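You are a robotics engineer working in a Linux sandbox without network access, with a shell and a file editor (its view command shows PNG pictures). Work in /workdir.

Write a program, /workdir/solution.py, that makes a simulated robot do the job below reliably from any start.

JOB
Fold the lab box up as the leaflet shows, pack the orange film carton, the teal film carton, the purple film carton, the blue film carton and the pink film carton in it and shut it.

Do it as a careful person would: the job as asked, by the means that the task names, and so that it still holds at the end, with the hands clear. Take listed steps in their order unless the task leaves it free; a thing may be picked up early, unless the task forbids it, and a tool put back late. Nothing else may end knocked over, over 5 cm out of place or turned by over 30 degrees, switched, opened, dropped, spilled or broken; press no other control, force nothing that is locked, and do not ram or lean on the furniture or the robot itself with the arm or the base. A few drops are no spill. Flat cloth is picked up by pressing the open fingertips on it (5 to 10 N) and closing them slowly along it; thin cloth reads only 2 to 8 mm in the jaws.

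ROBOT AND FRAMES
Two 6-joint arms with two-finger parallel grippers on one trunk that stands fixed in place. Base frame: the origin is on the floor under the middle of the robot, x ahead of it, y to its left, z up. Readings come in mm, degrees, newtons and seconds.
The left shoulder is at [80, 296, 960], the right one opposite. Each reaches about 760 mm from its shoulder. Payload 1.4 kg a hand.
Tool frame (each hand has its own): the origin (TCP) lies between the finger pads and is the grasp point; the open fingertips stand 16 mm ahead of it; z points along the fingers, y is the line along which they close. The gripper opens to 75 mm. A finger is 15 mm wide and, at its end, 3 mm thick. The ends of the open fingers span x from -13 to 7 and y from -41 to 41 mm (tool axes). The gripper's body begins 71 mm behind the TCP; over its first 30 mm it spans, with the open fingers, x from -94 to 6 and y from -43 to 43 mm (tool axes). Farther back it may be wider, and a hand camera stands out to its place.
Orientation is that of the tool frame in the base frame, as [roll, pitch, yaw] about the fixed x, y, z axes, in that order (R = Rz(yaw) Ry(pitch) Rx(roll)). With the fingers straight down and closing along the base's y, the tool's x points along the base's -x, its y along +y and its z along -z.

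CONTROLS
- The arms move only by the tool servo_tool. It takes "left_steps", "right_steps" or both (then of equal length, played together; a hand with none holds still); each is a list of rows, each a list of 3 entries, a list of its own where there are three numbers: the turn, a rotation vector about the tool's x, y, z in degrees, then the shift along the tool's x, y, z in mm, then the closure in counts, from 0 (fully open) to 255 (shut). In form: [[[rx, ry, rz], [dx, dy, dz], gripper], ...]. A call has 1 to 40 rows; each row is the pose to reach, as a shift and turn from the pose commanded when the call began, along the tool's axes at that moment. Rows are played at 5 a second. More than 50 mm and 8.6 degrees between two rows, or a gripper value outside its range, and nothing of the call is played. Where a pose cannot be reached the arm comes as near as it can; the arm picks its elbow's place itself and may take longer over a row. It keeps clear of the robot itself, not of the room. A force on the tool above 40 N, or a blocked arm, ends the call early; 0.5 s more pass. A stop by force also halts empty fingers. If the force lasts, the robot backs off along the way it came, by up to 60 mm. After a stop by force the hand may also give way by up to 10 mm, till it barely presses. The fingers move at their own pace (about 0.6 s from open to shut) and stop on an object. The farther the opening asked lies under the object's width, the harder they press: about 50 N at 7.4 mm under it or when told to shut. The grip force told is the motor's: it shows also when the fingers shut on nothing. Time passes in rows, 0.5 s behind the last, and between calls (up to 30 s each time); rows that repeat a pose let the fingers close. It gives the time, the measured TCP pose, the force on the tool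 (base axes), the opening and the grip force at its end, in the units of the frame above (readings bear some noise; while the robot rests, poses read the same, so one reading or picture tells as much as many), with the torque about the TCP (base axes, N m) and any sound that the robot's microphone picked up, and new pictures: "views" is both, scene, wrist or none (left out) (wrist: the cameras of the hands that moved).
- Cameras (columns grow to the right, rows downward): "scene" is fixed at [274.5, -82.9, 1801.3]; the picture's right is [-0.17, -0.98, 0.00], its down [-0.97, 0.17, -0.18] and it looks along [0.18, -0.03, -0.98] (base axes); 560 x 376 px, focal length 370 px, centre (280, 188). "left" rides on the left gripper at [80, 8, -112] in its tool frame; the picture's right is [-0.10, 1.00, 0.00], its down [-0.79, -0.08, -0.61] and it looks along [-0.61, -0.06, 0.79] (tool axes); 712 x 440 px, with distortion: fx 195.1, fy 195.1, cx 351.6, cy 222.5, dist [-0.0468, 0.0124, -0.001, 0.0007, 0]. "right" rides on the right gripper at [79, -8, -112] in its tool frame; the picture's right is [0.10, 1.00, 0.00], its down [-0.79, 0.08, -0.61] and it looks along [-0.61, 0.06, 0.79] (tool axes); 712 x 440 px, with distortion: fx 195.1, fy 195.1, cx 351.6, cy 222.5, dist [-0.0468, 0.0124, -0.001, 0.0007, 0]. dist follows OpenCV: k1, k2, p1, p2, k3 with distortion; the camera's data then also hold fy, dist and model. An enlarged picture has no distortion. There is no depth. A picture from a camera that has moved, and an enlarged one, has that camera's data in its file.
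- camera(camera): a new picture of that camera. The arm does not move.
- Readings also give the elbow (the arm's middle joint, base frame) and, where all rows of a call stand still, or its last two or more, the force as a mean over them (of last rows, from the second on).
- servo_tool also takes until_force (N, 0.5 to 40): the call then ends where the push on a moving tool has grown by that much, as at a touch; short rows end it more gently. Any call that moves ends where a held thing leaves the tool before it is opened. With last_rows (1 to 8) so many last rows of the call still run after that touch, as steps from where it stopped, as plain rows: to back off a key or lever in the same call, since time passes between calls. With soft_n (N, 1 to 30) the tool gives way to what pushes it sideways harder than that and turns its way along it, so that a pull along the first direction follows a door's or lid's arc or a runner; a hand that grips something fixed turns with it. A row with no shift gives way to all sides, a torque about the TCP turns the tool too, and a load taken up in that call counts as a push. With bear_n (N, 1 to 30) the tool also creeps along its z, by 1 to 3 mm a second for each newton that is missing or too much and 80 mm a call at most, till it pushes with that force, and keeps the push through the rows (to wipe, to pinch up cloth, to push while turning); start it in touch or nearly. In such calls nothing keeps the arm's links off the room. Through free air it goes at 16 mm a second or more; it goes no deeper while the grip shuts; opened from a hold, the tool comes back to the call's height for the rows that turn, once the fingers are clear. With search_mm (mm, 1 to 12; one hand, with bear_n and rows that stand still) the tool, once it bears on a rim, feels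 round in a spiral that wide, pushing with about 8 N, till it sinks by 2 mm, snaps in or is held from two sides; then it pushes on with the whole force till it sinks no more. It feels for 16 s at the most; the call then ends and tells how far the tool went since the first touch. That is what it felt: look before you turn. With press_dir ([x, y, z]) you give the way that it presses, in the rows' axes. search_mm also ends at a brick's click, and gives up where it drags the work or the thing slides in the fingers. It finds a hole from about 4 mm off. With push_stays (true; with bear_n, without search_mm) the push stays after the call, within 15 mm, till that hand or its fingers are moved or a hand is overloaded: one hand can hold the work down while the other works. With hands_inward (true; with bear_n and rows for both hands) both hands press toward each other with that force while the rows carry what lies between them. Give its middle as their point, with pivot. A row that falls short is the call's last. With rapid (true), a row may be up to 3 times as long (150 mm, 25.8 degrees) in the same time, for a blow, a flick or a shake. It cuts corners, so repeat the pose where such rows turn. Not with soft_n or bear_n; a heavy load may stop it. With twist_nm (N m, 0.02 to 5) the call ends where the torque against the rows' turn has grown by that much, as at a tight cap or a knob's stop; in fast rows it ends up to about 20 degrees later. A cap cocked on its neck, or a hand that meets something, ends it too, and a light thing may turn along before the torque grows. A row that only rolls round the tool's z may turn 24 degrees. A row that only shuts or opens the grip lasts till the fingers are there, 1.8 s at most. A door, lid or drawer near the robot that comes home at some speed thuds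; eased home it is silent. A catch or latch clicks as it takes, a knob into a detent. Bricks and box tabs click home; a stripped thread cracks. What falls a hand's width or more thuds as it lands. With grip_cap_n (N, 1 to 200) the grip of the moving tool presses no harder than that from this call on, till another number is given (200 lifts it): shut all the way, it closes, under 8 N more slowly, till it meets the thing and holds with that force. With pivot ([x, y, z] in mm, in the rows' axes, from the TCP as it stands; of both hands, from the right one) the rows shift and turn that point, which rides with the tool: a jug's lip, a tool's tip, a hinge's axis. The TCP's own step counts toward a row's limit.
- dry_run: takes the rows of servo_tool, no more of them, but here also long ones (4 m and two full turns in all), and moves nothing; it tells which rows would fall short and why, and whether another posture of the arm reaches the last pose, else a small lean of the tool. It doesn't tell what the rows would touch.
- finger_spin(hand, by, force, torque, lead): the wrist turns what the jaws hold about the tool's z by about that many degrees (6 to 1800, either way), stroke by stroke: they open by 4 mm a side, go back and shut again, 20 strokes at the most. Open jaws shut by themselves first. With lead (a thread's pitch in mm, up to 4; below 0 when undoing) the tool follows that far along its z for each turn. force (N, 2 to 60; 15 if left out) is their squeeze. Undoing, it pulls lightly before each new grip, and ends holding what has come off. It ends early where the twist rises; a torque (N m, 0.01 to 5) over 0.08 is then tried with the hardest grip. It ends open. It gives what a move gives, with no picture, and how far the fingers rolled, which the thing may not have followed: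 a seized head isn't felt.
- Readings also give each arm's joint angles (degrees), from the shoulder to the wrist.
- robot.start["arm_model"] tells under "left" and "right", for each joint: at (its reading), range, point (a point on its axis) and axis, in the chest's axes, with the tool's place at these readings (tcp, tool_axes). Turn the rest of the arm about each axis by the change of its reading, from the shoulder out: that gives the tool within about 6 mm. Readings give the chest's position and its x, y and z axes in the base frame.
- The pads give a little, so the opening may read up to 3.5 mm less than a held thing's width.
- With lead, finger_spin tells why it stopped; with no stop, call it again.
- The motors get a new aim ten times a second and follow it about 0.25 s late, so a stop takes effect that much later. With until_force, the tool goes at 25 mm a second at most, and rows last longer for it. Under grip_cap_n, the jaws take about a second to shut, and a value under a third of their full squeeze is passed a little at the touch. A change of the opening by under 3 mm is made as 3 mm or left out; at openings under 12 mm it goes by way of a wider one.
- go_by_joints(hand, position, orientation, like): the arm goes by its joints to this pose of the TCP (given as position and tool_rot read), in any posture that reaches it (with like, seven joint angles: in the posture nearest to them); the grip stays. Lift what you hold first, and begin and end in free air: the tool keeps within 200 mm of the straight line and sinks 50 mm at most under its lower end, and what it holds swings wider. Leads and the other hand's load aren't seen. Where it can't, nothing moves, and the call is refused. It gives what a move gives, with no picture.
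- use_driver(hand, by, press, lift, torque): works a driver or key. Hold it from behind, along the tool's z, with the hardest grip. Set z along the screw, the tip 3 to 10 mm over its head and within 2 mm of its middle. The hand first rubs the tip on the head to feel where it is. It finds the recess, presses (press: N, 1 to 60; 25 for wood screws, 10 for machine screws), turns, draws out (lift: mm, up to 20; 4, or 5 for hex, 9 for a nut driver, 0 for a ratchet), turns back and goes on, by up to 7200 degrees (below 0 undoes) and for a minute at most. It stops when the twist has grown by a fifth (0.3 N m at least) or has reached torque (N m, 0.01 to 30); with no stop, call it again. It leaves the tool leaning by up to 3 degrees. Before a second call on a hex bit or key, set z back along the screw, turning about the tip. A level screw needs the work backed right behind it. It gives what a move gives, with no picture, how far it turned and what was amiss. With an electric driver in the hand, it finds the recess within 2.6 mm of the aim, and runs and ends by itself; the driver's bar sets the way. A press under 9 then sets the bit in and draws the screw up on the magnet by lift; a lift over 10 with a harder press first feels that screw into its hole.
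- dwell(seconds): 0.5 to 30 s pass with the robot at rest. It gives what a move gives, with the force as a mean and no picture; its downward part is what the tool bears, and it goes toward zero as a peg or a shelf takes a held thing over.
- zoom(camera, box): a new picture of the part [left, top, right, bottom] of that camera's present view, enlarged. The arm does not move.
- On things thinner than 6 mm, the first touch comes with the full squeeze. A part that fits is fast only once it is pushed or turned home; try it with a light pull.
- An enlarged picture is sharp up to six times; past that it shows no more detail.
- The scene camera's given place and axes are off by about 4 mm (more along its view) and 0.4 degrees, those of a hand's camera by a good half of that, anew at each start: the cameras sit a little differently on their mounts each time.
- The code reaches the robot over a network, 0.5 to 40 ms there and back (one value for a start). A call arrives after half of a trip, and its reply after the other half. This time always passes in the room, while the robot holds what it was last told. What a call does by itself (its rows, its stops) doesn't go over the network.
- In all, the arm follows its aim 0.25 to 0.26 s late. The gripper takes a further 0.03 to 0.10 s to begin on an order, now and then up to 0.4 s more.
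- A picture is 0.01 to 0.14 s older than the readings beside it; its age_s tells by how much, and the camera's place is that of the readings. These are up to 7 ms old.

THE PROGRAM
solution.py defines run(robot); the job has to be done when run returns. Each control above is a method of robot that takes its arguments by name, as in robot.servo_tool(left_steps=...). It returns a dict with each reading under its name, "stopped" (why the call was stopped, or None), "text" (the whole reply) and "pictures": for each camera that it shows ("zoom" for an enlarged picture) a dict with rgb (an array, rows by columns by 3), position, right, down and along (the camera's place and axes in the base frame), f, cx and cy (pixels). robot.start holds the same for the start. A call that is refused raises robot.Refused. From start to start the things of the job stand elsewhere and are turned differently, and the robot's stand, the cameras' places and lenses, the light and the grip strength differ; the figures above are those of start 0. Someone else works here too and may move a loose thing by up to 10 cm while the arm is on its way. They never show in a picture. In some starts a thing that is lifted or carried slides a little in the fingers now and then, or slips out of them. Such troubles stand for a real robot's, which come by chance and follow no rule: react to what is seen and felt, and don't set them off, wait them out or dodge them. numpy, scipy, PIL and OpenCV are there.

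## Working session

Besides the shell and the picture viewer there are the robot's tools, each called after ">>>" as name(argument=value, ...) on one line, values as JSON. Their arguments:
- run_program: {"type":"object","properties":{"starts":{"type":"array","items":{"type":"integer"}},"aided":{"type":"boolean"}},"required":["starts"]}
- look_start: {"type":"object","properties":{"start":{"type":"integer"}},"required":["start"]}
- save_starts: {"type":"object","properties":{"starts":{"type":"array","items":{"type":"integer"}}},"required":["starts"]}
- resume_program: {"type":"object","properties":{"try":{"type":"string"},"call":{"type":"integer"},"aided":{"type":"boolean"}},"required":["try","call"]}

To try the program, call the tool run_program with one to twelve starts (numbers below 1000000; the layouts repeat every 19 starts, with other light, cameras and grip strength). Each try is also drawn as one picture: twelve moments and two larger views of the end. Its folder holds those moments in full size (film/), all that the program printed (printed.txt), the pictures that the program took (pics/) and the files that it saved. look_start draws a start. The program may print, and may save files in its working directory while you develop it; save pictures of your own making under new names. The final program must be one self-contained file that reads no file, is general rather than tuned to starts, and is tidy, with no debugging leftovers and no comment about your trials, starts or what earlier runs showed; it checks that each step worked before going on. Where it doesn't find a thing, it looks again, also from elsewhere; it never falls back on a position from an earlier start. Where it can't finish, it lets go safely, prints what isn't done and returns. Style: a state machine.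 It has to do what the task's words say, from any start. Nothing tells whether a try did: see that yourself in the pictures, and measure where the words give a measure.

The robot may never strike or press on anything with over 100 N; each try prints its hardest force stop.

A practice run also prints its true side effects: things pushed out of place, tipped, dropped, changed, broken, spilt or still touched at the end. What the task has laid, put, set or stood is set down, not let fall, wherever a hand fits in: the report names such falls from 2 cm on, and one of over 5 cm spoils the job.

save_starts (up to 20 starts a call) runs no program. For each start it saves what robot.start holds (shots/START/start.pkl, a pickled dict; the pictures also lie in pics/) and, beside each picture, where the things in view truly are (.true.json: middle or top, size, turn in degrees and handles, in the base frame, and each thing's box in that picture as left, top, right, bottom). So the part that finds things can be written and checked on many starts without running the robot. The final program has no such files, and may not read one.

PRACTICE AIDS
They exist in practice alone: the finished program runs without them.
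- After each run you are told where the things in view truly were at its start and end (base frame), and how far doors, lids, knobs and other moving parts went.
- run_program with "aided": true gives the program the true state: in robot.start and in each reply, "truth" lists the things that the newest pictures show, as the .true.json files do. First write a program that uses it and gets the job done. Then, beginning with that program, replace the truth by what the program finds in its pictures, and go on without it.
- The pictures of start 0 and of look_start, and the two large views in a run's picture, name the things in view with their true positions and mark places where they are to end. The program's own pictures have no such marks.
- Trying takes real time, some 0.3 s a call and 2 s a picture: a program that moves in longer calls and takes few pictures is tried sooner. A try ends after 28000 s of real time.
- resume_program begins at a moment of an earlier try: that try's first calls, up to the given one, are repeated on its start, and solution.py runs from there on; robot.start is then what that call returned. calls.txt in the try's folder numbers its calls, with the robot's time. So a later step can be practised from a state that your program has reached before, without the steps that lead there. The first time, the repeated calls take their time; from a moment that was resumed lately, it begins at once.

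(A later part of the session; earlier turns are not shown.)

```bash
cd /workdir && cat src/m_pack.py src/g_sight.py
```

```text
# ---------------------------------------------------------------- handling the cartons

ROBOT_FRONT = np.array([(x, y, z) for x in (130, 166) for y in range(-380, 381, 10) for z in (817, 841, 865)], float)
# In the box, in the order of packing: where a carton is lowered, where it is slid to, and its yaw.
PLACES = {LONG: [((-30, -15), (-44, -33), 90), ((30, -15), (44, -33), 90), ((0, -15), (0, -33), 90)],
          SHORT: [((22, 31), (36, 31), 0), ((-37, 31), (-33, 31), 0)]}


def corners_of(name, T):
    return apply(T, CUBE * CARTONS[name][0])


def hand_fits(hand, T, opening, obstacles):
    """Whether the arm reaches a pose, and the hand is clear there of the table and of these points."""
    return (joints_for(hand, T)[1] > 3 and apply(T, [(112, -24, -100), (112, 24, -100)])[:, 2].min() > TABLE + 16
            and not any_inside(hand_solids(T, opening, True), obstacles))


class Grasp:
    """A way to hold a carton: the tool's pose in the carton's frame."""

    def __init__(self, size, hand, flip, pitch, lean, along, gap):
        self.hand, self.opening, self.exact = hand, size[1] + gap, lean == 0 and abs(pitch) <= 15 and along == 0
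        depth = (14 if size == LONG else 12) if self.exact else 18
        turn = rot("z", flip) @ rot("x", lean) @ rot("y", -pitch)
        self.pose = Aim(np.eye(4), (along, 0, size[2] - depth + 5), turn, 0, (0, 0, 11)).pose
        self.cost = abs(pitch) + 3 * abs(lean) + 2 * abs(along) + 3 * (24 - gap)

    def fits(self, T, obstacles, opening=None):
        return all(hand_fits(self.hand, shift(0, 0, up) @ T @ self.pose, opening or self.opening, obstacles) for up in (0, 30))


GRASPS = {size: sorted((Grasp(size, *choice) for choice in product(
    HANDS, (0, 180), (0, 15, 28, 38, -15, -25), (0, 9, -9, 17, -17), (0, 16, -16), (24, 12))), key=lambda grasp: grasp.cost)
    for size in (LONG, SHORT)}


class Packer:
    SURVEY = (((340, 100, 1000), 8), ((400, 190, 980), 25), ((420, 60, 930), 25))   # places and pitches to look from

    def __init__(self, rig, sight):
        self.rig, self.sight = rig, sight
        self.cartons, self.packed, self.bare = {}, [], None

    def camera_view(self, hand):
        arm = self.rig.arms[hand]
        return self.rig.picture(hand), arm.pose @ arm.mount

    def survey_aims(self, hand):
        return [Aim(np.eye(4), np.multiply(place, (1, SIDE[hand], 1)), tilt(hand, pitch=pitch), WIDEST)
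                for place, pitch in self.SURVEY]

    def take_turn(self, hand):
        self.rig.rest(HANDS[hand == "left"], self.clear_height())

    def clear_height(self):
        return max(self.sight.edge_points()[:, 2].max() - TABLE + 35, 90)

    def search(self, names):
        """Look all over the table for cartons."""
        views = []
        for hand in HANDS:
            self.take_turn(hand)
            for aim in self.survey_aims(hand):
                self.rig.travel(hand, aim, self.clear_height())
                views.append(self.camera_view(hand))
        for name in names:
            T = find_carton(views, name)
            if T is None:
                raise Trouble(f"the {name} carton is not to be seen")
            self.cartons[name] = T

    def obstacles(self, name):
        """Points on all that a hand must not touch while it works on this carton."""
        top = np.array(list(product(np.linspace(-0.5, 0.5, 13), np.linspace(-0.5, 0.5, 6), [1])))
        lid = apply(panel_places(self.sight.state)[PANEL_NAMES.index("lid")],
                    list(product(range(-60, 61, 20), range(-250, -100, 20), [CARD])))
        return np.vstack([ROBOT_FRONT, self.sight.edge_points()[::2], lid,
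                          *[apply(T, top * CARTONS[other][0]) for other, T in self.cartons.items() if other != name]])

    def free_spots(self, name, barred, near):
        """Poses on the bare table, outside the barred cells and off the other cartons; the nearest first."""
        others = footprint([corners_of(other, T) for other, T in self.cartons.items() if other != name])
        free, spots = np.uint8(~widened(~self.bare, 6) & ~barred & ~widened(others, 14)), []
        for yaw in range(-90, 90, 15):
            shape = footprint([corners_of(name, pose(rot("z", yaw)))], np.full(2, -12 * CELL), (25, 25))
            room = cv2.erode(free, np.uint8(shape))[::3, ::3] > 0
            spots += [(x, y, yaw) for x, y, _ in GRID[::3, ::3][room]]
        return [on_table(*spot) for spot in sorted(spots, key=near)]

    def plan_move(self, name, barred, box):
        """A grasp, and a free spot from which a hand could then put the carton into a box at that pose."""
        size, T, obstacles = CARTONS[name][0], self.cartons[name], self.obstacles(name)
        inside = box @ pose(rot("z", PLACES[size][0][2]))
        packing = [grasp for grasp in GRASPS[size] if grasp.exact and grasp.cost < 20
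                   and joints_for(grasp.hand, inside @ grasp.pose)[1] > 3]
        for grasp in islice((grasp for grasp in GRASPS[size] if grasp.fits(T, obstacles)), 8):
            x, y, _ = arm_base(grasp.hand)
            spots = self.free_spots(name, barred, lambda spot: np.hypot(spot[0] - x, spot[1] - y)
                                    + 0.3 * np.hypot(*(spot[:2] - T[:2, 3])))
            for spot in spots[:500]:
                if grasp.fits(spot, obstacles, size[1] + 12) and any(next_one.fits(spot, obstacles) for next_one in packing):
                    return grasp, spot
        return None

    def place_in_box(self, name):
        size = CARTONS[name][0]
        *places, yaw = PLACES[size][sum(CARTONS[other][0] == size for other in self.packed)]
        return [self.sight.box @ pose(rot("z", yaw), (*place, CARD)) for place in places]

    def plan_packing(self, name):
        """A grasp that also fits into the box, and the half turn that the carton is to get there."""
        size, obstacles, place = CARTONS[name][0], self.obstacles(name), self.place_in_box(name)[0]
        for grasp, turn in product(GRASPS[size], (pose(), pose(rot("z", 180)))):
            if (grasp.exact and grasp.fits(self.cartons[name], obstacles)
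                    and grasp.fits(shift(0, 0, 25) @ place @ turn, obstacles, size[1])):
                return grasp, turn
        return None

    def settle(self, hand, T, opening):
        """Move to a pose, and make up for what the readings then show to be missing."""
        arm, missing = self.rig.arms[hand], np.zeros(3)
        for _ in range(3):
            self.rig.move(hand, Aim.of(shift(*missing) @ T, opening), pace=10)
            error = apply(T, TIP) - apply(arm.pose, TIP)
            if np.linalg.norm(error[:2]) < 1.5:
                break
            missing += 0.8 * error
        return shift(missing[0], missing[1], 0)

    def pick(self, name, grasp):
        """Take a carton up. Returns its pose in the tool's frame, or None if it no longer lies as planned."""
        hand, arm, planned = grasp.hand, self.rig.arms[grasp.hand], self.cartons[name]
        self.take_turn(hand)
        self.rig.travel(hand, Aim.of(raised(hand, planned @ grasp.pose, 70), grasp.opening), self.clear_height())
        seen = [(like, T) for like, T in sightings(*self.camera_view(hand), name)
                if like > 0.4 and np.linalg.norm((T - planned)[:3, 3]) < 130]
        if not seen:
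            self.search([name])
            return None
        T = max(seen, key=lambda sighting: sighting[0])[1]
        T = self.cartons[name] = T if T[:3, 0] @ planned[:3, 0] > 0 else T @ pose(rot("z", 180))
        if np.linalg.norm((T - planned)[:3, 3]) > 10 or not grasp.fits(T, self.obstacles(name)):
            return None
        lead = self.settle(hand, shift(0, 0, 28) @ T @ grasp.pose, grasp.opening)
        self.rig.move(hand, Aim.of(lead @ T @ grasp.pose, grasp.opening), pace=6)
        if arm.pose[2, 3] - arm.aim.pose[2, 3] > 9:
            return None
        self.rig.set_jaws(hand, 0, rows=8, grip_cap_n=8)
        width = CARTONS[name][0][1]
        if not width - 5 < arm.opening < width + 9:
            self.rig.set_jaws(hand, grasp.opening, grip_cap_n=200)
            return None
        self.rig.move(hand, Aim.of(shift(0, 0, 30) @ arm.aim.pose, 0), Aim.of(raised(hand, arm.aim.pose, 70), 0), pace=10)
        return self.in_hand(hand, name, inverse(grasp.pose))

    def in_hand(self, hand, name, held):
        """Measure how a carton has slid and tipped between the fingers."""
        arm, picture = self.rig.arms[hand], self.rig.picture(hand)
        if arm.opening < 15:
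            raise Trouble(f"the {name} carton slipped out")
        fits = [fit_carton(picture, arm.mount, name, reaches, lambda p: pose(rot("y", p[2]), (p[0], 0, p[1])) @ held, [(0.1, 0.1, 1)])
                for _, reaches in colour_patches(picture, name)[-1:]]
        return held

    def put(self, hand, name, held, lowered, final):
        """Lower a held carton, slide it to its final pose and let go. Returns False if it comes down on something."""
        arm, tool = self.rig.arms[hand], inverse(held)
        lead = self.settle(hand, shift(0, 0, 52 if lowered is not final else 30) @ lowered @ tool, 0)
        self.rig.move(hand, Aim.of(lead @ shift(0, 0, 4) @ lowered @ tool, 0), pace=6)
        if arm.pose[2, 3] - arm.aim.pose[2, 3] > 10:
            return False
        self.rig.move(hand, *[Aim.of(lead @ shift(0, 0, up) @ final @ tool, 0) for up in (3, -2)], pace=4)
        self.rig.set_jaws(hand, arm.opening + 7, grip_cap_n=200)
        self.rig.move(hand, Aim.of(shift(0, 0, 35) @ arm.aim.pose, arm.aim.opening), pace=7)
        self.cartons[name] = final
        return True

    def move(self, name, grasp, spot):
        held = self.pick(name, grasp)
        if held is not None:
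            self.rig.travel(grasp.hand, Aim.of(raised(grasp.hand, spot @ inverse(held), 70), 0), self.clear_height())
            if not self.put(grasp.hand, name, held, spot, spot):
                raise Trouble(f"the {name} carton came down on something")

    def pack(self, name, grasp, turn):
        hand, held = grasp.hand, self.pick(name, grasp)
        if held is None:
            return
        for _ in range(3):
            self.rig.travel(hand, Aim.of(raised(hand, self.place_in_box(name)[0] @ turn @ inverse(held), 90), 0), self.clear_height())
            self.sight.look(hand)
            held = self.in_hand(hand, name, held)
            if self.put(hand, name, held, *[place @ turn for place in self.place_in_box(name)]):
                self.packed.append(name)
                return
        raise Trouble(f"the {name} carton does not go in")


# ---------------------------------------------------------------- top views of the table

CELL = 4.0
GRID = np.dstack(np.broadcast_arrays(*np.meshgrid(np.arange(100, 760, CELL), np.arange(-520, 560, CELL)), TABLE))


def top_view(view, state):
    """For each cell of the table's grid: its pixel in a view, and whether the view shows it."""
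    camera = view.camera(state)
    pixels = view.picture.project(apply(inverse(camera), GRID))
    shown = view.picture.holds(pixels) & (unit(GRID - camera[:3, 3])[..., 2] < -0.3)
    shown[shown] = first_hit(view.hands(state), camera[:3, 3], GRID[shown]) > 1
    return pixels, shown


def footprint(shapes, corner=GRID[0, 0], size=GRID.shape[:2]):
    """The cells under the convex hulls of sets of points."""
    cells = np.zeros(size, np.uint8)
    for points in shapes:
        cv2.fillConvexPoly(cells, cv2.convexHull(np.int32(np.round((np.array(points)[:, :2] - corner[:2]) / CELL))), 1)
    return cells > 0


def widened(cells, distance):
    return cv2.distanceTransform(np.uint8(~cells), cv2.DIST_L2, 5) * CELL <= distance


def seek_box(view, state, yaws):
    """x, y and yaw at which the box best covers the warm colours of a top view."""
    pixels, shown = top_view(view, state)
    warmth, eye = sample(view.features[..., 0].copy(), pixels), view.camera(state)[:3, 3]
    card = np.float32(shown * (np.clip((warmth - np.percentile(warmth[shown], 25)) / 0.12, 0, 1) - 0.5))
    found, trial = [], state.copy()
    for yaw in yaws:
        trial[PLACE][2] = yaw
        shadows = [eye + (corners - eye) * (TABLE - eye[2]) / np.minimum(corners[:, 2:] - eye[2], -20)
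                   for corners in panel_corners(trial)]
        shape = footprint(shadows, state[PLACE] - 100 * CELL, (201, 201))
        pattern = np.float32(shape - 2.0 * (widened(shape, 24) & ~widened(shape, 5)))
        match = cv2.filter2D(card, -1, pattern, borderType=cv2.BORDER_CONSTANT)
        found.append((match.max(), *GRID.reshape(-1, 3)[match.argmax(), :2], yaw))
    return max(found)[1:]


def bare_table(views, things):
    """The cells of the table's top that hold nothing but the given things: the plain area round them."""
    edges, count = np.full(GRID.shape[:2], 0.5), np.full(GRID.shape[:2], 0.5)
    for view, state in views:
        pixels, shown = top_view(view, state)
        shown = ~widened(~shown, 10)
        light = np.log(sample(cv2.GaussianBlur(view.picture.rgb, (0, 0), 0.8), pixels) + 8)
        edges += shown * np.minimum(cv2.morphologyEx(light, cv2.MORPH_GRADIENT, np.ones((3, 3))).max(-1) / 0.4, 1)
        count += shown
    labels = cv2.connectedComponents(np.uint8(~widened(edges > 0.3 * count, 6)))[1]
    plain = labels == np.bincount(labels[widened(things, 50) & ~things & (labels > 0)], minlength=1).argmax()
    return plain | widened(things, 30) & footprint([GRID[plain]])


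# ---------------------------------------------------------------- keeping track of the box

PLAY_SPREAD = np.array([0.15, 0.15, 0.2, 0.4, 0.4, 0.4])


class Sight:
    """What is known of the box and of the arms' errors: a Kalman filter on the hand cameras' pictures."""

    def __init__(self, rig):
        self.rig = rig
        self.state = np.zeros(ANGLES.stop)
        self.covariance = np.diag(np.r_[np.tile(np.r_[[3] * 6, PLAY_SPREAD], 2), 99, 99, 30, [0.05] * len(PANELS)] ** 2)
        self.postures = {hand: arm.joints for hand, arm in rig.arms.items()}

    @property
    def box(self):
        return on_table(*self.state[PLACE])

    @property
    def angles(self):
        return dict(zip(PANELS, self.state[ANGLES]))

    def doubt(self, part, spread):
        index = np.arange(ANGLES.stop)[part]
        self.covariance[index, index] += np.square(spread)

    def expect(self, angles, spread=3.0):
        for name, angle in angles.items():
            self.state[ANGLE[name]] = angle
            self.covariance[ANGLE[name]] = self.covariance[:, ANGLE[name]] = 0
            self.doubt(ANGLE[name], spread)

    def view(self, hand):
        """Take a picture. What was learnt about the play in another posture fades."""
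        view = BoxView(self.rig.picture(hand), hand, self.rig.arms)
        joints, play = self.rig.arms[hand].joints, PLAY[hand]
        kept = 0.85 * np.exp(-np.linalg.norm(joints - self.postures[hand]) / 60)
        self.postures[hand] = joints
        self.state[play] *= kept
        self.covariance[play] *= kept
        self.covariance[:, play] *= kept
        self.doubt(play, PLAY_SPREAD * np.sqrt(1 - kept ** 2))
        return view

    def fit(self, view, prior, moved, loose):
        """First the panels whose angles are known, then each loose one, then all together."""
        covariance = self.covariance.copy()
        covariance[PLACE, PLACE] += np.diag([moved, moved, moved / 3]) ** 2
        weight, firm = np.linalg.inv(covariance), ~CARRIES[[PANEL_NAMES.index(name) for name in loose]].any(0)
        unsure = max(moved, 10 * covariance[OFFSET[view.hand], OFFSET[view.hand]].max() ** 0.5) > 9
        state = view.refine(prior, prior, weight, (30, 18) * bool(unsure) + (9, 4.5, 2.5), firm)[0]
        for name, (low, high) in loose.items():
            state = view.sweep(state, name, low, high)
        state, information = view.refine(state, prior, weight, (2.5, 1.5))
        return (*view.agreement(state), state, information)

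    def look(self, hand, loose=None, moved=3.0, turned_by=30):
        """Fit the box to a new picture. `loose` gives the range of each crease that was worked on, `moved` how far
        the box may have gone. If it is not about there, it is sought all over the table.
        Returns the view, or None if it does not show the box."""
        view, loose = self.view(hand), loose or {}
        for name, (low, high) in loose.items():
            self.expect({name: (low + high) / 2}, (high - low) / 2)
        fits = [self.fit(view, self.state, moved, loose)]
        if fits[0][0] < 0.7:
            elsewhere = self.state.copy()
            elsewhere[PLACE] = seek_box(view, elsewhere, elsewhere[PLACE][2] + np.arange(-turned_by, turned_by + 1, 5))
            fits.append(self.fit(view, elsewhere, 60, loose))
        share, count, state, information = max(fits, key=lambda fit: fit[0])
        self.last = view, state
        if share < 0.55 or count < 20:
            return None
        self.state, self.covariance = state, np.linalg.inv(information)
        self.rig.arms[hand].error = state[OFFSET[hand]] + 0.6 * state[PLAY[hand]]
        return view

    def redone(self, view, state):
        """An earlier fit of the box at rest, with the arm's errors changed so that the box lies where it is now known to."""
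        camera = self.box @ inverse(on_table(*state[PLACE])) @ view.camera(state)
        state = self.state.copy()
        state[PLAY[view.hand]] = (joints_for(view.hand, camera @ inverse(view.mount))[0]
                                  - view.postures[view.hand][0] - state[OFFSET[view.hand]])
        return state

    def edge_points(self):
        T = panel_places(self.state)[EDGE_PANEL]
        return np.einsum("nij,nj->ni", T[:, :3, :3], EDGE_POINT) + T[:, :3, 3]
```

```bash
cd /workdir && cat src/dev0.py src/dev1.py tools/dry.py
```

```text
import pickle, time, sys, os, traceback, copy
np.set_printoptions(precision=1,suppress=True,linewidth=200)
LOG=open('log.txt','w');VERB=0;STOP=FROM=None;FATAL=True
def log(*a): print(*a,file=LOG,flush=True)
NAMES={'left side':'far side','right side':'near side','front wall':'front','wall top':'rim','inner wall':'inner','back wall':'back','lid flap':'flap','lid':'lid','left lid wing':'far wing','right lid wing':'near wing','left front ear':'far front ear','right front ear':'near front ear','left back ear':'far back ear','right back ear':'near back ear'}
def ab(n): return n if ' ' not in n else ''.join(w[0] for w in n.split()).upper()
class Spy:
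    def __init__(s,robot): s.r=robot;s.start=robot.start;s.Refused=robot.Refused;s.n=0;s.t=0;s.ang={};s.things={};s.seen=[];s.G=np.eye(4);s.note(robot.start)
    def note(s,r):
        s.t=r.get('time_s',s.t)
        if r.get('truth'): s.seen=[NAMES[t['name'][8:]] for t in r['truth'] if t['name'][8:] in NAMES]
        for t in r.get('truth',[]):
            s.things[t['name']]=t
            if t['name'][8:] in NAMES: s.ang[NAMES[t['name'][8:]]]=t['now']
    def true(s,n):
        t=s.things.get(n if n=='lab box' else n+' film carton')
        return np.eye(4) if t is None else s.G@pose(rot('z',t['yaw']-180),t['centre'][:2]+[t['foot_top_z'][0]])
    def __getattr__(s,f):
        def call(**k):
            r=getattr(s.r,f)(**k);s.n+=1;s.note(r)
            for l in r['text'].split('\n'):
                if not l.startswith(('stops so','time','left_','right_','chest','left joints','right joints')) and f not in('camera','zoom','dry_run'): log('  TEXT',s.n,l.replace('; the commanded pose is now the measured one','')[:150],where())
            return r
        return call
def where(tb=None): return '>'.join(f.name for f in (tb or traceback.extract_stack()) if f.name not in('run','<module>','move_together','play','call','w','where','<lambda>','main','move','dplay'))[-70:]
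def brief(T,p=360): return np.r_[T[:3,3],wrap(yaw_of(T),p)].round().astype(int)
def wrapm(cls,name,after=None,before=None):
    f=getattr(cls,name)
    def w(self,*a,**k):
        if before: before(self,*a,**k)
        r=f(self,*a,**k)
        if after: after(self,r,*a,**k)
        return r
    setattr(cls,name,w)
def flat(o):
    if isinstance(o,(Job,Rig,Sight,Folder,Packer,Arm,Aim)): return ('OBJ',type(o).__name__,{k:flat(v) for k,v in vars(o).items() if k not in('robot','last') and not(k in('rig','sight') and not isinstance(o,Job))})
    return {k:flat(v) for k,v in o.items()} if isinstance(o,dict) else o
def unflat(o):
    if isinstance(o,tuple) and len(o)==3 and isinstance(o[0],str) and o[0]=='OBJ':
        c=globals()[o[1]];x=c.__new__(c);vars(x).update({k:unflat(v) for k,v in o[2].items()});return x
    return {k:unflat(v) for k,v in o.items()} if isinstance(o,dict) else o
def save(tag):
    pickle.dump((flat(JOB),{k:v for k,v in vars(S).items() if k not in('r','start','Refused')},tag),open('st_%d.pkl'%S.n,'wb'));log('#',tag,S.n,'t=%d'%S.t)
def restore(f,robot):
    global S,JOB
    j,s,tag=pickle.load(open(f,'rb'));S=Spy(robot);vars(S).update(s);JOB=unflat(j);JOB.rig.robot=S
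    for o in(JOB.sight,JOB.folder,JOB.packer): o.rig=JOB.rig
    JOB.folder.sight=JOB.packer.sight=JOB.sight;return tag
class Halt(Exception): pass
def overlay(view,state,k=2):
    im=cv2.resize(np.clip(255*(view.picture.rgb/np.percentile(view.picture.rgb,98))**.7,0,255).astype(np.uint8),None,fx=k,fy=k,interpolation=cv2.INTER_CUBIC)
    e=view.visible(state)
    if len(e[0]):
        u=view.locate(state,e[0])[1];g=view.strength(state,e,np.array([0.]))[:,0]
        for p,o,v in zip(u,e[1],g): cv2.circle(im,tuple(np.int32(((p+.5)*k-.5)*8)),7,((0,255,0) if o else (0,200,255)) if v>.4 else ((255,0,0) if o else (0,0,255)),-1,cv2.LINE_AA,3)
    return im
def packpic(p): return {**vars(p),'rgb':cv2.imencode('.png',p.rgb.astype(np.uint8))[1]}
def loadpic(d): p=Picture.__new__(Picture);vars(p).update(d);p.rgb=np.float32(cv2.imdecode(p.rgb,1));return p
def load_look(f):
    import types
    d=pickle.load(open(f,'rb'))
    return BoxView(loadpic(d['p']),d['hand'],{h:types.SimpleNamespace(joints=q,opening=o,mount=d['mount']) for h,(q,o) in d['postures'].items()}),d
def instrument():
    pre={}
    def b(self,hand,*a,**k): pre.update(prior=self.state.copy(),cov=self.covariance.copy(),old=dict(self.postures),args=(a,k))
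    def a(self,ok,hand,loose=None,*a,**k):
        view,state=self.last;loose=loose or {}
        pickle.dump(dict(pre,p=packpic(view.picture),hand=hand,mount=view.mount,postures=view.postures,state=state,ang=dict(S.ang),seen=S.seen,things=S.things,G=S.G,where=where()),open('look_%d.pkl'%S.n,'wb'))
        g,n=view.agreement(state);d=brief(inverse(S.true('lab box'))@on_table(*state[PLACE]))[[0,1,3]]*bool(S.things)
        bad=['%s %.0f/%s'%(ab(k),state[ANGLE[k]],'%.0f'%S.ang[k] if k in S.seen else '?') for k in PANELS if k in loose or k in S.seen and abs(state[ANGLE[k]]-S.ang[k])>6 and k not in('rim','inner')]
        if VERB or bad or g<.7 or not ok or (abs(d).max()>6 and 'survey' not in where()): log('  look',S.n,hand[0],'' if ok else 'NO','%.2f'%g,n,d if abs(d).max()>3 else '',*bad)
    wrapm(Sight,'look',a,b)
    def enter(name):
        def f(self):
            if name=='clear_space' and S.things and np.allclose(S.G,np.eye(4)): S.G=self.sight.box@inverse(S.true('lab box'))
            save(name)
            if name==STOP: raise Halt
        return f
    for n in 'clear_space place_blank lift_sides fold_sides fold_ears roll_front_wall square_back_ears crease_lid raise_back_wall pack shut'.split(): wrapm(Job,n,None,enter(n))
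    def tr(self):
        e=sys.exc_info()[1];log('TROUBLE',S.n,e,where(traceback.extract_tb(e.__traceback__)) if e else '')
        if FATAL: raise Halt
    wrapm(Job,'withdraw',None,tr)
    wrapm(Folder,'lay_over',None,lambda s,n,y,t,p:log(' lay',ab(n),round(t)))
    wrapm(Folder,'swing_ear',None,lambda s,h,n,t:log(' ear',ab(n),round(t)))
    wrapm(Packer,'pick',lambda s,r,n,g:log('  ->',r is not None,'%.1f'%s.rig.arms[g.hand].opening,s.rig.arms[g.hand].grip),lambda s,n,g:log(' pick',S.n,n,g.hand[0],'cost',g.cost,brief(s.cartons[n])))
    def put(s,r,h,n,held,lo,fin):
        if S.things: S.camera(camera=h)
        log('  put',S.n,r,brief(fin),brief(inverse(fin)@S.true(n),180) if S.things else '')
    wrapm(Packer,'put',put)
    def ih(s,r,h,n,held):
        a=s.rig.arms[h];pickle.dump(dict(p=packpic(pre['pic']),mount=a.mount,name=n,held=held,tool=a.pose,true=S.true(n),t=S.things.get(n+' film carton'),opening=a.opening),open('hand_%d.pkl'%S.n,'wb'))
        D=inverse(held)@r;log('  held',S.n,D[:3,3],turn_of(D[:3,:3]).round(),*((brief(inverse(a.pose@r)@S.true(n),180),S.things[n+' film carton']['tilt']) if S.things else ()))
    wrapm(Rig,'picture',lambda s,r,c:pre.update(pic=r));wrapm(Packer,'in_hand',ih)
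    global mount_from_fingertips
    m0=mount_from_fingertips
    def mount_from_fingertips(p,m,o):
        r=m0(p,m,o);print('mount',S.n,r is not None and (r-m)[:3,3],end=' ',file=LOG);return r
def run(robot):
    global S,JOB
    import glob;instrument()
    try:
        if not FROM: S=Spy(robot);JOB=Job(S);JOB.run()
        else:
            f='/workdir/runs/%s/st_%s.pkl'%tuple(FROM.split('@'));tag=restore(f,robot);JOB.rig.wait(.5);go(tag)
    except Halt: pass
    except Exception as e: log('CRASH',repr(e)[:300],[(f.name,f.lineno) for f in traceback.extract_tb(e.__traceback__)][1:])
    if S.things: S.camera(camera='scene')
    log('END',S.n,'t=%d'%S.t,*['%s %.0f'%(ab(k),v) for k,v in S.ang.items() if abs(v)>2])
def go(tag): JOB.run(tag)
_S=pickle.load(open('/workdir/view/col.pkl','rb'))[0];_S[1]=(0,-44,0,-110,27);_S[:,4]=np.maximum(_S[:,4],2)
_I=_S[:,0].astype(int);_d=np.flatnonzero(_I==1);_J=np.r_[_I,_I[_d]+1];_X=_S[np.r_[np.arange(len(_I)),_d],1:]
def spheres(h,T,o):
    q=joints_for(h,T)[0];_,P,X=chain(h,q);s=SIDE[h]
    F=[T@np.diag([1,s,1,1.])]+[T@shift(0,k*o/2,0)@np.diag([1,k,1,1.]) for k in(1,-1)]
    z=T[:3,2];x=X[4]*-s;F.append(pose(np.c_[x,np.cross(z,x),z],P[4]))
    z=unit(P[4]-P[3]);F.append(pose(np.c_[x,np.cross(z,x),z],P[4]))
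    z=unit(P[3]-P[2]);y=X[3];F.append(pose(np.c_[np.cross(y,z),y,z],P[3]));F=np.array(F)[_J]
    return np.einsum('kij,kj->ki',F[:,:3,:3],_X[:,:3])+F[:,:3,3]
def gap(a,b): return (np.linalg.norm(a[...,:,None,:]-b[...,None,:,:],axis=-1)-_X[:,3][:,None]-_X[:,3]).min()
def bodygap(a):
    k=_J<5;a=a[k];r=_X[k,3]
    return min((np.hypot(np.maximum(a[:,0]-163,0),np.maximum(abs(a[:,2]-841)-21,0))-r).min(),(np.hypot(a[:,0]-60,abs(a[:,1])-300)-60-r)[_J[k]<3].min())
def loaded(h,T,F,at=(0,0,16)):
    q=joints_for(h,T)[0];U,pts,axs=chain(h,q);return forward(h,q+np.degrees(np.cross(axs,apply(U,at)-pts)@np.array(F)/1000/STIFFNESS))
def lowgap(a): return (a[:,2]-_X[:,3]-740)[(_J==0)|(_J>2)].min()

def check(B,L,R):
    """L,R: lists of (T in box frame, opening, force in box frame)"""
    out=[];S={}
    for h,P in zip(HANDS,(L,R)):
        Ts=[(U,o) for T,o,F in P for U in (B@T,loaded(h,B@T,B[:3,:3]@np.array(F,float)))]
        S[h]=np.array([spheres(h,U,o) for U,o in Ts])
        out+=[h[0],round(min(joints_for(h,U)[1] for U,o in Ts)),round(min(bodygap(a) for a in S[h])),round(min(lowgap(a) for a in S[h][::2]))]
    return out+['gap',round(gap(S['left'][:,None],S['right'][None]))]
_play=Rig.play
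def dplay(self,rows,options):
    worst={}
    for row in rows[::2]+rows[-1:]:
        for k in (0,1):
            Ts={h:((row[h][0] if k else row[h][1].pose),row[h][1].opening) if h in row else ((a.command if k else a.pose),a.opening) for h,a in self.arms.items()}
            Sp={h:spheres(h,*Ts[h]) for h in HANDS}
            v={'gap':gap(*Sp.values())-8,'body':min(bodygap(Sp[h]) for h in row)-5,'joint':min(joints_for(h,Ts[h][0])[1] for h in row)-2,'low':99 if k else min(lowgap(Sp[h]) for h in row)-15}
            for n in v: worst[n]=min(worst.get(n,99),v[n])
    bad={n:round(v) for n,v in worst.items() if v<0}
    if bad: log('  TIGHT',S.n+1,bad,where())
    return _play(self,rows,options)
Rig.play=dplay
exec(open('/workdir/tools/env.py').read())
import types
LAY=pickle.load(open('view/layouts.pkl','rb'));FULL=sys.argv[1]=='full'
seen={};LOW=[]
def log(*a):
    if a[0]=='  TIGHT':
        for n,v in a[2].items(): seen.setdefault(a[3],{})[n]=min(v,seen.get(a[3],{}).get(n,0))
def setarm(a,T,o): a.joints=joints_for(a.hand,T)[0];a.reading=T;a.opening=max(o,HELD[0]);a.grip=30
HELD=[2.5]
HP=np.array([(x,y,z) for x,y,z in FINGER]);HP=np.array([a+(b-a)*s for a in HP for b in HP for s in(0,.25,.5)])
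PP=np.array([(x,y,z) for x in(-94,14) for y in(-56,56) for z in range(-58,-160,-8)]+[(112,y,z) for y in(-24,24) for z in(-100,-120,-145)])
def _play(self,rows,options):
    for row in rows:
        for h,(T,aim) in row.items():
            if FULL:
                P=apply(aim.pose,np.vstack([PP]+[(HP+(0,aim.opening/2,0))*(1,s,1) for s in(1,-1)]))
                if PHASE[0]: LOW.append(P[P[:,2]<783])
            if any(f.name=='travel' for f in traceback.extract_stack()) and any_inside(hand_solids(aim.pose,aim.opening,True),JOB.sight.edge_points(),1) and apply(aim.pose,TIP)[2]>770: seen.setdefault(where(),{})['BOX']=1
    for h,(T,aim) in rows[-1].items():
        a=self.arms[h];a.command,a.aim=T,aim;setarm(a,aim.pose,aim.opening)
    if options.get('grip_cap_n')==12: self.clicks+=1
    if 'grip_cap_n' in options: HELD[0]=33 if options['grip_cap_n']<12 else 2.5;a.opening=max(aim.opening,HELD[0])
Rig.call=lambda *a,**k:{'stopped':None,'text':''}
def look(self,hand,loose=None,*a,**k):
    w=where()
    for n in loose or {}:
        self.state[ANGLE[n]]=min(self.angles[n]+14,40) if 'lift>' in w else {'flap':62,'back':33,'lid':0 if 'bend' in w else 65,'inner':7}.get(n,90)
    return True
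Sight.look=look
Packer.camera_view=lambda *a:(0,0);Packer.in_hand=lambda s,h,n,held:held
def sightings(p,c,n): return [(1,JOB.packer.cartons[n])]
PHASE=[0];S=types.SimpleNamespace(n=0)
wrapm(Job,'lift_sides',None,lambda s:PHASE.__setitem__(0,1));wrapm(Job,'pack',None,lambda s:PHASE.__setitem__(0,0))
wrapm(Packer,'move',None,lambda s,n,g,sp:out.append('%s:%s%d%s'%(n[:2],g.hand[0],g.cost,brief(sp)[[0,1,3]])));wrapm(Packer,'pack',None,lambda s,n,g,t:out.append('%s:%s%d'%(n[:2].upper(),g.hand[0],g.cost)))
def wd(self): out.append('TROUBLE %s'%sys.exc_info()[1]);raise Halt
Job.withdraw=wd
if not FULL:
    def skip(self):
        self.sight.state[PLACE]=*PACK_AT,0;self.sight.state[ANGLES]=90;self.sight.expect({'floor':0,'back':33,'lid':0,'flap':62});out.append('|')
        for h in HANDS: self.rig.arms[h].aim=Aim(np.eye(4),(320,300*SIDE[h],930),np.eye(3),40);self.rig.arms[h].command=self.rig.arms[h].aim.pose;setarm(self.rig.arms[h],self.rig.arms[h].aim.pose,40)
        return 'pack'
    Job.lift_sides=skip;Job.shut=lambda s:'done'
_print=print
for s in map(int,sys.argv[2:] or range(19)):
    R=types.SimpleNamespace(start=pickle.load(open('shots/%d/start.pkl'%s,'rb')));JOB=Job(R);L=LAY[s];out=[];t0=time.time()
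    for h in HANDS: a=JOB.rig.arms[h];setarm(a,pose(DOWN,(320,300*SIDE[h],946)),40);a.forget_command()
    JOB.sight.state[PLACE]=*L['lab box'][0][:2],wrap(L['lab box'][1]-180)
    JOB.packer.cartons={n:on_table(*L[n+' film carton'][0][:2],L[n+' film carton'][1]) for n in CARTONS}
    f=glob.glob('view/bare_%d.npy'%s);C=np.array([T[:2,3] for T in JOB.packer.cartons.values()])
    JOB.packer.bare=np.load(f[0]) if f else (GRID[...,0]>250)&(GRID[...,0]<max(585,np.sort(C[:,0])[-2]+20))&(GRID[...,1]<385)&(GRID[...,1]>min(-200,C[:,1].min()-20))
    print=lambda *a:None
    try: JOB.run('clear_space')
    except Halt: pass
    print=_print;print(s,*out,'%.0fs'%(time.time()-t0))
    for k,v in seen.items(): print('    ',k,v)
    seen.clear()
if FULL:
    P=np.vstack(LOW)
    print([(y,*np.percentile(P[abs(P[:,1]-y)<20,0],(0,100)).astype(int).tolist()) for y in range(-400,440,40) if (abs(P[:,1]-y)<20).any()],P[:,1].min(),P[:,1].max())
```

```bash
cd /workdir && cat src/c_picture.py src/d_tips.py src/e_fit.py src/h_cartons.py tools/ed.py tools/env.py tools/ov.py; nproc
```

```text
# ---------------------------------------------------------------- pictures

class Picture:
    """A picture with its lens. `place` is the camera's pose as the robot reports it."""

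    def __init__(self, data):
        self.rgb = np.asarray(data["rgb"], np.float32)
        self.height, self.width = self.rgb.shape[:2]
        self.focal = np.array([data["f"], data.get("fy") or data["f"]], float)
        self.centre = np.array([data["cx"], data["cy"]], float) - 0.5
        self.lens = np.zeros(5) if data.get("dist") is None else np.array(data["dist"], float)
        axes = np.column_stack([data["right"], data["down"], data["along"]])
        self.place = pose(Rotation.from_matrix(axes).as_matrix(), data["position"])

    def project(self, points):
        """Pixels of points given in the camera's frame."""
        depth = np.maximum(points[..., 2], 1.0)
        x, y = points[..., 0] / depth, points[..., 1] / depth
        k1, k2, p1, p2, k3 = self.lens
        r = np.minimum(x * x + y * y, 9)
        gain = 1 + r * (k1 + r * (k2 + r * k3))
        bent = np.stack([x * gain + 2 * p1 * x * y + p2 * (r + 2 * x * x),
                         y * gain + p1 * (r + 2 * y * y) + 2 * p2 * x * y], -1)
        return np.clip(bent * self.focal + self.centre, -9999, 9999)

    def rays(self, pixels):
        matrix = np.array([[self.focal[0], 0, self.centre[0]], [0, self.focal[1], self.centre[1]], [0, 0, 1]])
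        flat = cv2.undistortPoints(np.asarray(pixels, float).reshape(-1, 1, 2), matrix, self.lens)[:, 0]
        return unit(np.column_stack([flat, np.ones(len(flat))]))

    def holds(self, pixels, border=3):
        return ((pixels > border) & (pixels < np.array([self.width, self.height]) - 1 - border)).all(-1)


def sample(image, pixels):
    flat = np.asarray(pixels, np.float32).reshape(-1, 2)
    padded = np.resize(flat, (-(-len(flat) // 256), 256, 2))
    values = cv2.remap(image, padded, None, cv2.INTER_LINEAR, borderMode=cv2.BORDER_REPLICATE)
    return values.reshape(-1, *image.shape[2:])[:len(flat)].reshape(*np.shape(pixels)[:-1], *image.shape[2:])


FINGERTIP = np.array([7.0, 0.0, 13.6])   # the corner of the shut fingers that the hand camera sees
TIP_THICKNESS = 3.1


def mount_from_fingertips(picture, mount, opening):
    """Correct a hand camera's place on its tool from an enlarged view of the fingertips over card."""
    eye = mount[:3, 3]
    look = unit((FINGERTIP - eye) * (1, 0, 1))
    up = np.array([look[2], 0, -look[0]])
    step = 0.1
    heights, tips = np.arange(14, -16, -step), []
    warmth = cv2.GaussianBlur(picture.rgb[..., 0] - 0.7 * picture.rgb[..., 2], (0, 0), 1)
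    for s in (-1, 1):
        across = s * (opening / 2 + np.arange(-12, 16, step))
        grid = FINGERTIP + heights[:, None, None] * up + across[None, :, None] * np.array([0, 1, 0])
        patch = sample(warmth, picture.project(apply(inverse(mount), grid)))
        dark = np.percentile(patch, 2)
        card = cv2.morphologyEx(patch, cv2.MORPH_CLOSE, np.ones((1, 71)))
        finger = (patch < (dark + card) / 2) & (card > dark + 8) | (patch < dark + 6)
        count, labels, stats, _ = cv2.connectedComponentsWithStats(
            cv2.morphologyEx(finger.astype(np.uint8), cv2.MORPH_OPEN, np.ones((5, 5))))
        if count < 2:
            return None
        best = 1 + stats[1:, cv2.CC_STAT_AREA].argmax()
        top = stats[best, cv2.CC_STAT_TOP]
        rows = [np.flatnonzero(row == best) for row in labels[top + 8:top + 20]]
        if top == 0 or len(rows) < 12 or not all(10 < len(row) < 70 for row in rows):
            return None
        outer = np.mean([across[row[-1]] for row in rows])
        tips.append(FINGERTIP + heights[top] * up + (0, outer, 0))
    scale = (opening + 2 * TIP_THICKNESS) / (tips[1][1] - tips[0][1])
    return shift(*(FINGERTIP - eye - scale * (np.mean(tips, 0) - eye))) @ mount


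# ---------------------------------------------------------------- fitting the box to a picture
# One vector holds all that is estimated. For each arm: the lasting error of its joint readings and
# the part of it that goes with the posture. For the box: x, y and yaw on the table, and every crease's angle.

OFFSET = {"left": slice(0, 6), "right": slice(12, 18)}
PLAY = {"left": slice(6, 12), "right": slice(18, 24)}
PLACE = slice(24, 27)
ANGLES = slice(27, 27 + len(PANELS))
ANGLE = {name: ANGLES.start + i for i, name in enumerate(PANELS)}


def on_table(x, y, yaw=0.0):
    return pose(rot("z", yaw), (x, y, TABLE))


def panel_places(state):
    poses = panel_poses(dict(zip(PANELS, state[ANGLES])))
    return on_table(*state[PLACE]) @ np.array([poses[name] for name in PANELS])


def panel_corners(state):
    return [apply(T, [(x, y, 0) for x, y in panel[3]]) for T, panel in zip(panel_places(state), PANELS.values())]


class BoxView:
    """A hand camera's picture, compared with the edges that a state would show in it."""

    def __init__(self, picture, hand, arms):
        self.picture, self.hand, self.mount = picture, hand, arms[hand].mount
        self.postures = {name: (arm.joints, arm.opening) for name, arm in arms.items()}
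        rgb = cv2.GaussianBlur(picture.rgb, (0, 0), 0.5)
        light = rgb.sum(-1) + 20
        self.features = np.dstack([(rgb[..., 0] - rgb[..., 2]) / light, np.log(light)])

    def tool(self, state, hand):
        return chain(hand, self.postures[hand][0] + state[OFFSET[hand]] + state[PLAY[hand]])

    def camera(self, state):
        return self.tool(state, self.hand)[0] @ self.mount

    def hands(self, state):
        return np.vstack([hand_solids(self.tool(state, hand)[0], self.postures[hand][1], hand != self.hand)
                          for hand in HANDS])

    def locate(self, state, chosen):
        """Points, pixels, pixel steps along a millimetre, and unit normals of the chosen edge samples."""
        T, into = panel_places(state)[EDGE_PANEL[chosen]], inverse(self.camera(state))
        points = np.einsum("nij,nj->ni", T[:, :3, :3], EDGE_POINT[chosen]) + T[:, :3, 3]
        onward = points + np.einsum("nij,nj->ni", T[:, :3, :3], EDGE_DIRECTION[chosen])
        pixels = self.picture.project(apply(into, points))
        along = self.picture.project(apply(into, onward)) - pixels
        return points, pixels, along, unit(along[:, ::-1] * (1, -1) + 1e-9)

    def visible(self, state, panels=None):
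        """The edge samples in sight, and for each the side on which the box ends there (0 within it)."""
        folded = (EDGE_CREASE < 0) | (state[ANGLES][EDGE_CREASE] > 20)
        chosen = np.flatnonzero(folded if panels is None else folded & panels[EDGE_PANEL])
        points, pixels, along, normals = self.locate(state, chosen)
        camera = self.camera(state)
        eye, box = camera[:3, 3], PANEL_SOLIDS @ np.linalg.inv(panel_places(state))
        keep = np.flatnonzero(self.picture.holds(pixels) & (np.linalg.norm(along, axis=1) > 0.2))
        keep = keep[first_hit(np.vstack([box, self.hands(state)]), eye, points[keep]) > 1]
        points = points[keep]
        aside = normals[keep] @ camera[:3, :2].T * ((points - eye) @ camera[:3, 2:3]) * 0.5 / self.picture.focal[0]
        ahead, behind = (np.isinf(first_hit(box, eye, points + k * aside)) & np.isinf(first_hit(box, eye, points + 6 * k * aside))
                         for k in (1, -1))
        return chosen[keep], ahead.astype(int) - behind

    def strength(self, state, edges, offsets, span=0.75):
        """From 0 to 1, how much the picture looks like each edge at these offsets across it."""
        chosen, outward = edges
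        _, pixels, along, normals = self.locate(state, chosen)
        across = pixels[:, None] + np.r_[offsets - span, offsets + span][:, None] * normals[:, None]
        values = sum(sample(self.features, across + k * along[:, None]) for k in (-2.7, -0.9, 0.9, 2.7)) / 4
        change = values[:, :len(offsets)] - values[:, len(offsets):]
        colour, light = np.maximum(change[..., 0] * outward[:, None], 0) / 0.03, np.abs(change[..., 1]) / 0.09
        contrast = np.where(outward[:, None] != 0, colour, light) ** 2
        return contrast / (1 + contrast)

    def score(self, state, panels=None):
        edges = self.visible(state, panels)
        if len(edges[0]) == 0:
            return 0.0
        return (self.strength(state, edges, np.array([-0.4, 0.4])).mean(1) - 0.25) @ (1 + np.abs(edges[1]))

    def agreement(self, state):
        """The share of the box's outline that the picture bears out, and the number of samples on it."""
        chosen, outward = self.visible(state)
        outline = chosen[outward != 0], outward[outward != 0]
        if len(outline[0]) == 0:
            return 0.0, 0
        return (self.strength(state, outline, np.zeros(1), span=1.6) > 0.5).mean(), len(outline[0])

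    def slopes(self, state, chosen):
        """How far each sample moves across its edge, in pixels, for each unit of the state."""
        points, pixels, _, normals = self.locate(state, chosen)
        into, panels = inverse(self.camera(state)), panel_places(state)
        per_mm = np.column_stack([((self.picture.project(apply(into, points + step)) - pixels) * normals).sum(1)
                                  for step in 0.1 * np.eye(3)]) * 10

        def per_degree(centres, axes):
            return np.radians(np.cross(points, per_mm) @ axes.T - per_mm @ np.cross(axes, centres).T)

        centres = np.array([apply(T, (*p[1], CARD / 2)) for T, p in zip(panels, PANELS.values())])
        axes = np.array([T[:3, :2] @ p[2] for T, p in zip(panels, PANELS.values())])
        slopes = np.zeros((len(chosen), len(state)))
        slopes[:, OFFSET[self.hand]] = slopes[:, PLAY[self.hand]] = -per_degree(*self.tool(state, self.hand)[1:])
        slopes[:, PLACE] = np.column_stack([per_mm[:, :2], per_degree(centres[:1], np.eye(3)[2:])])
        slopes[:, ANGLES] = per_degree(centres, axes) * CARRIES[:, EDGE_PANEL[chosen]].T
        return slopes

    def refine(self, state, prior, weight, reaches, panels=None):
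        """Draw the state onto the picture's edges, sought within ever shorter reaches (pixels).
        `weight` is the inverse covariance of the `prior`; the result's is returned with it."""
        information = weight
        for reach in reaches:
            chosen, outward = self.visible(state, panels)
            if reach > 3:
                chosen, outward = chosen[outward != 0], outward[outward != 0]
            offsets = np.linspace(-1.5 * reach, 1.5 * reach, int(3 * reach) + 9)
            for _ in range(2 if len(chosen) else 0):
                strength = self.strength(state, (chosen, outward), offsets)
                left, middle, right = strength[:, :-2], strength[:, 1:-1], strength[:, 2:]
                peaks = middle * (middle >= np.maximum(left, right)) * np.exp(-0.5 * (offsets[1:-1] / reach) ** 2)
                best = np.arange(len(chosen)), peaks.argmax(1)
                lopsided = (left - right)[best] / (2 * (left - 2 * middle + right)[best] - 1e-6)
                miss = offsets[1:-1][best[1]] + np.clip(lopsided, -0.5, 0.5) * (offsets[1] - offsets[0])
                trust = np.clip(peaks[best] - 0.2, 0, None) * np.where(outward != 0, 1.0, 0.5)
                slopes, step = self.slopes(state, chosen), np.zeros(len(state))
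                for tolerance in (reach, reach / 2, reach / 4 + 0.2, reach / 8 + 0.4):
                    weighted = slopes.T * trust / (1 + ((miss - slopes @ step) / tolerance) ** 2) ** 2
                    information = weight + weighted @ slopes
                    step = np.linalg.solve(information, weighted @ miss + weight @ (prior - state))
                state = state + step
        return state, information

    def sweep(self, state, name, low, high):
        """The state with one crease at the angle that fits the picture best."""
        panels = CARRIES[PANEL_NAMES.index(name)]
        trials = np.repeat([state], int((high - low) / (1 if name in ("back", "lid") else 2)) + 1, axis=0)
        trials[:, ANGLE[name]] = np.linspace(low, high, len(trials))
        return max(trials, key=lambda trial: self.score(trial, panels))


# ---------------------------------------------------------------- finding the cartons

LONG, SHORT = (75.0, 28.0, 28.0), (58.0, 37.0, 37.0)
# name: size, hue, tolerance of the hue, least saturation
CARTONS = {"orange": (LONG, 17, 10, 0.5), "teal": (LONG, 180, 22, 0.3), "purple": (LONG, 272, 26, 0.28),
           "blue": (SHORT, 222, 14, 0.42), "pink": (SHORT, 336, 22, 0.29)}
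CUBE = np.array([(x, y, z) for x in (-0.5, 0.5) for y in (-0.5, 0.5) for z in (0, 1)])
COMPASS = np.array([rot("z", angle)[:2, 0] for angle in range(0, 360, 10)])


def colour_patches(picture, name):
    """For the largest patches of a carton's colour: the middle, and how far each reaches all round the compass."""
    _, hue, tolerance, saturation = CARTONS[name]
    hsv = cv2.cvtColor(cv2.GaussianBlur(picture.rgb, (0, 0), 0.8), cv2.COLOR_RGB2HSV)
    mask = (np.abs(wrap(hsv[..., 0] - hue)) < tolerance) & (hsv[..., 1] > saturation) & (hsv[..., 1] * hsv[..., 2] > 5)
    mask = cv2.morphologyEx(np.uint8(mask), cv2.MORPH_CLOSE, np.ones((3, 3)))
    contours = cv2.findContours(cv2.morphologyEx(mask, cv2.MORPH_OPEN, np.ones((3, 3))),
                                cv2.RETR_EXTERNAL, cv2.CHAIN_APPROX_NONE)[0]
    return [(contour[:, 0].mean(0), (contour[:, 0] @ COMPASS.T).max(0) + 0.8)
            for contour in sorted(contours, key=cv2.contourArea)[-3:] if cv2.contourArea(contour) > 50]


def overhang(picture, camera, name, T, reaches):
    """By how many pixels a carton at T would stand out beyond a patch."""
    corners = picture.project(apply(inverse(camera) @ T, CUBE * CARTONS[name][0]))
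    return (corners @ COMPASS.T).max(0) - reaches


def likeness(excess, reaches):
    """From 0 to 1. A carton may be partly hidden or in glare, but it cannot be smaller than its patch."""
    tolerance = 0.8 + 0.05 * reaches.mean()
    return np.exp(-(excess / tolerance) ** 2).mean() * np.exp(-(min(excess.min(), 0) / (3 * tolerance)) ** 2)


def fit_carton(picture, camera, name, reaches, placed, guesses):
    """The best likeness and pose among the poses placed(numbers), sought from each guess."""
    def misfit(numbers):
        excess = overhang(picture, camera, name, placed(numbers), reaches)
        return np.where(excess < 0, excess, np.sqrt(np.log1p(excess ** 2)))

    T = placed(min((least_squares(misfit, guess, max_nfev=25, ftol=1e-3) for guess in guesses), key=lambda fit: fit.cost).x)
    return likeness(overhang(picture, camera, name, T, reaches), reaches), T


def sightings(picture, camera, name, base=0.0):
    """Likeness and pose for each patch, taken as that carton lying `base` mm above the table."""
    found = []
    for middle, reaches in colour_patches(picture, name):
        ray = camera[:3, :3] @ picture.rays(middle)[0]
        distance = (TABLE + base + CARTONS[name][0][2] / 2 - camera[2, 3]) / min(ray[2], -0.01)
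        x, y, _ = camera[:3, 3] + distance * ray
        if distance < 650:
            found.append(fit_carton(picture, camera, name, reaches, lambda p: on_table(*p) @ shift(0, 0, base),
                                    [(x, y, yaw) for yaw in (-50, 10, 70)]))
    return found


def find_carton(views, name):
    """The pose on which several (picture, camera) agree best, or None."""
    found = [sighting for picture, camera in views for sighting in sightings(picture, camera, name)]
    support = [like + sum(other ** 2 for other, U in found if np.linalg.norm((T - U)[:3, 3]) < 12) for like, T in found]
    return found[np.argmax(support)][1] if max(support, default=0) > 0.9 else None
def sub(f,a,b):
    s=open('/workdir/src/'+f).read();assert a in s,(f,a);open('/workdir/src/'+f,'w').write(s.replace(a,b))
def cut(f,a,z,b):
    s=open('/workdir/src/'+f).read();i=s.index(a);j=s.index(z,i+1) if z else len(s);open('/workdir/src/'+f,'w').write(s[:i]+b+s[j:])
import os,glob;os.chdir('/tmp')
for f in sorted(glob.glob('/workdir/src/[a-z]_*.py'))+['/workdir/src/dev0.py','/workdir/src/dev1.py']: exec(open(f).read())
os.chdir('/workdir')
exec(open('/workdir/tools/env.py').read())
k=float(sys.argv[1]);ims=[]
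for a in sys.argv[2:]:
    r,n=a.split(':')
    for i in n.split(','):
        v,d=load_look(glob.glob('runs/%s*/look_%s.pkl'%(r,i) if len(r)==3 else 'runs/%s_start%s/look_%s.pkl'%(*r.split('_'),i))[0]);im=overlay(v,d['state'],2)
        im=cv2.resize(im,None,fx=k/2,fy=k/2,interpolation=cv2.INTER_AREA);cv2.putText(im,r+':'+i,(3,14),0,.5,(255,255,0));ims.append(im)
c=1 if k>1.2 else 2 if k>.7 else 3
while len(ims)%c: ims.append(ims[0]*0)
cv2.imwrite('view/m.png',np.vstack([np.hstack(ims[i:i+c]) for i in range(0,len(ims),c)])[...,::-1])
2
```

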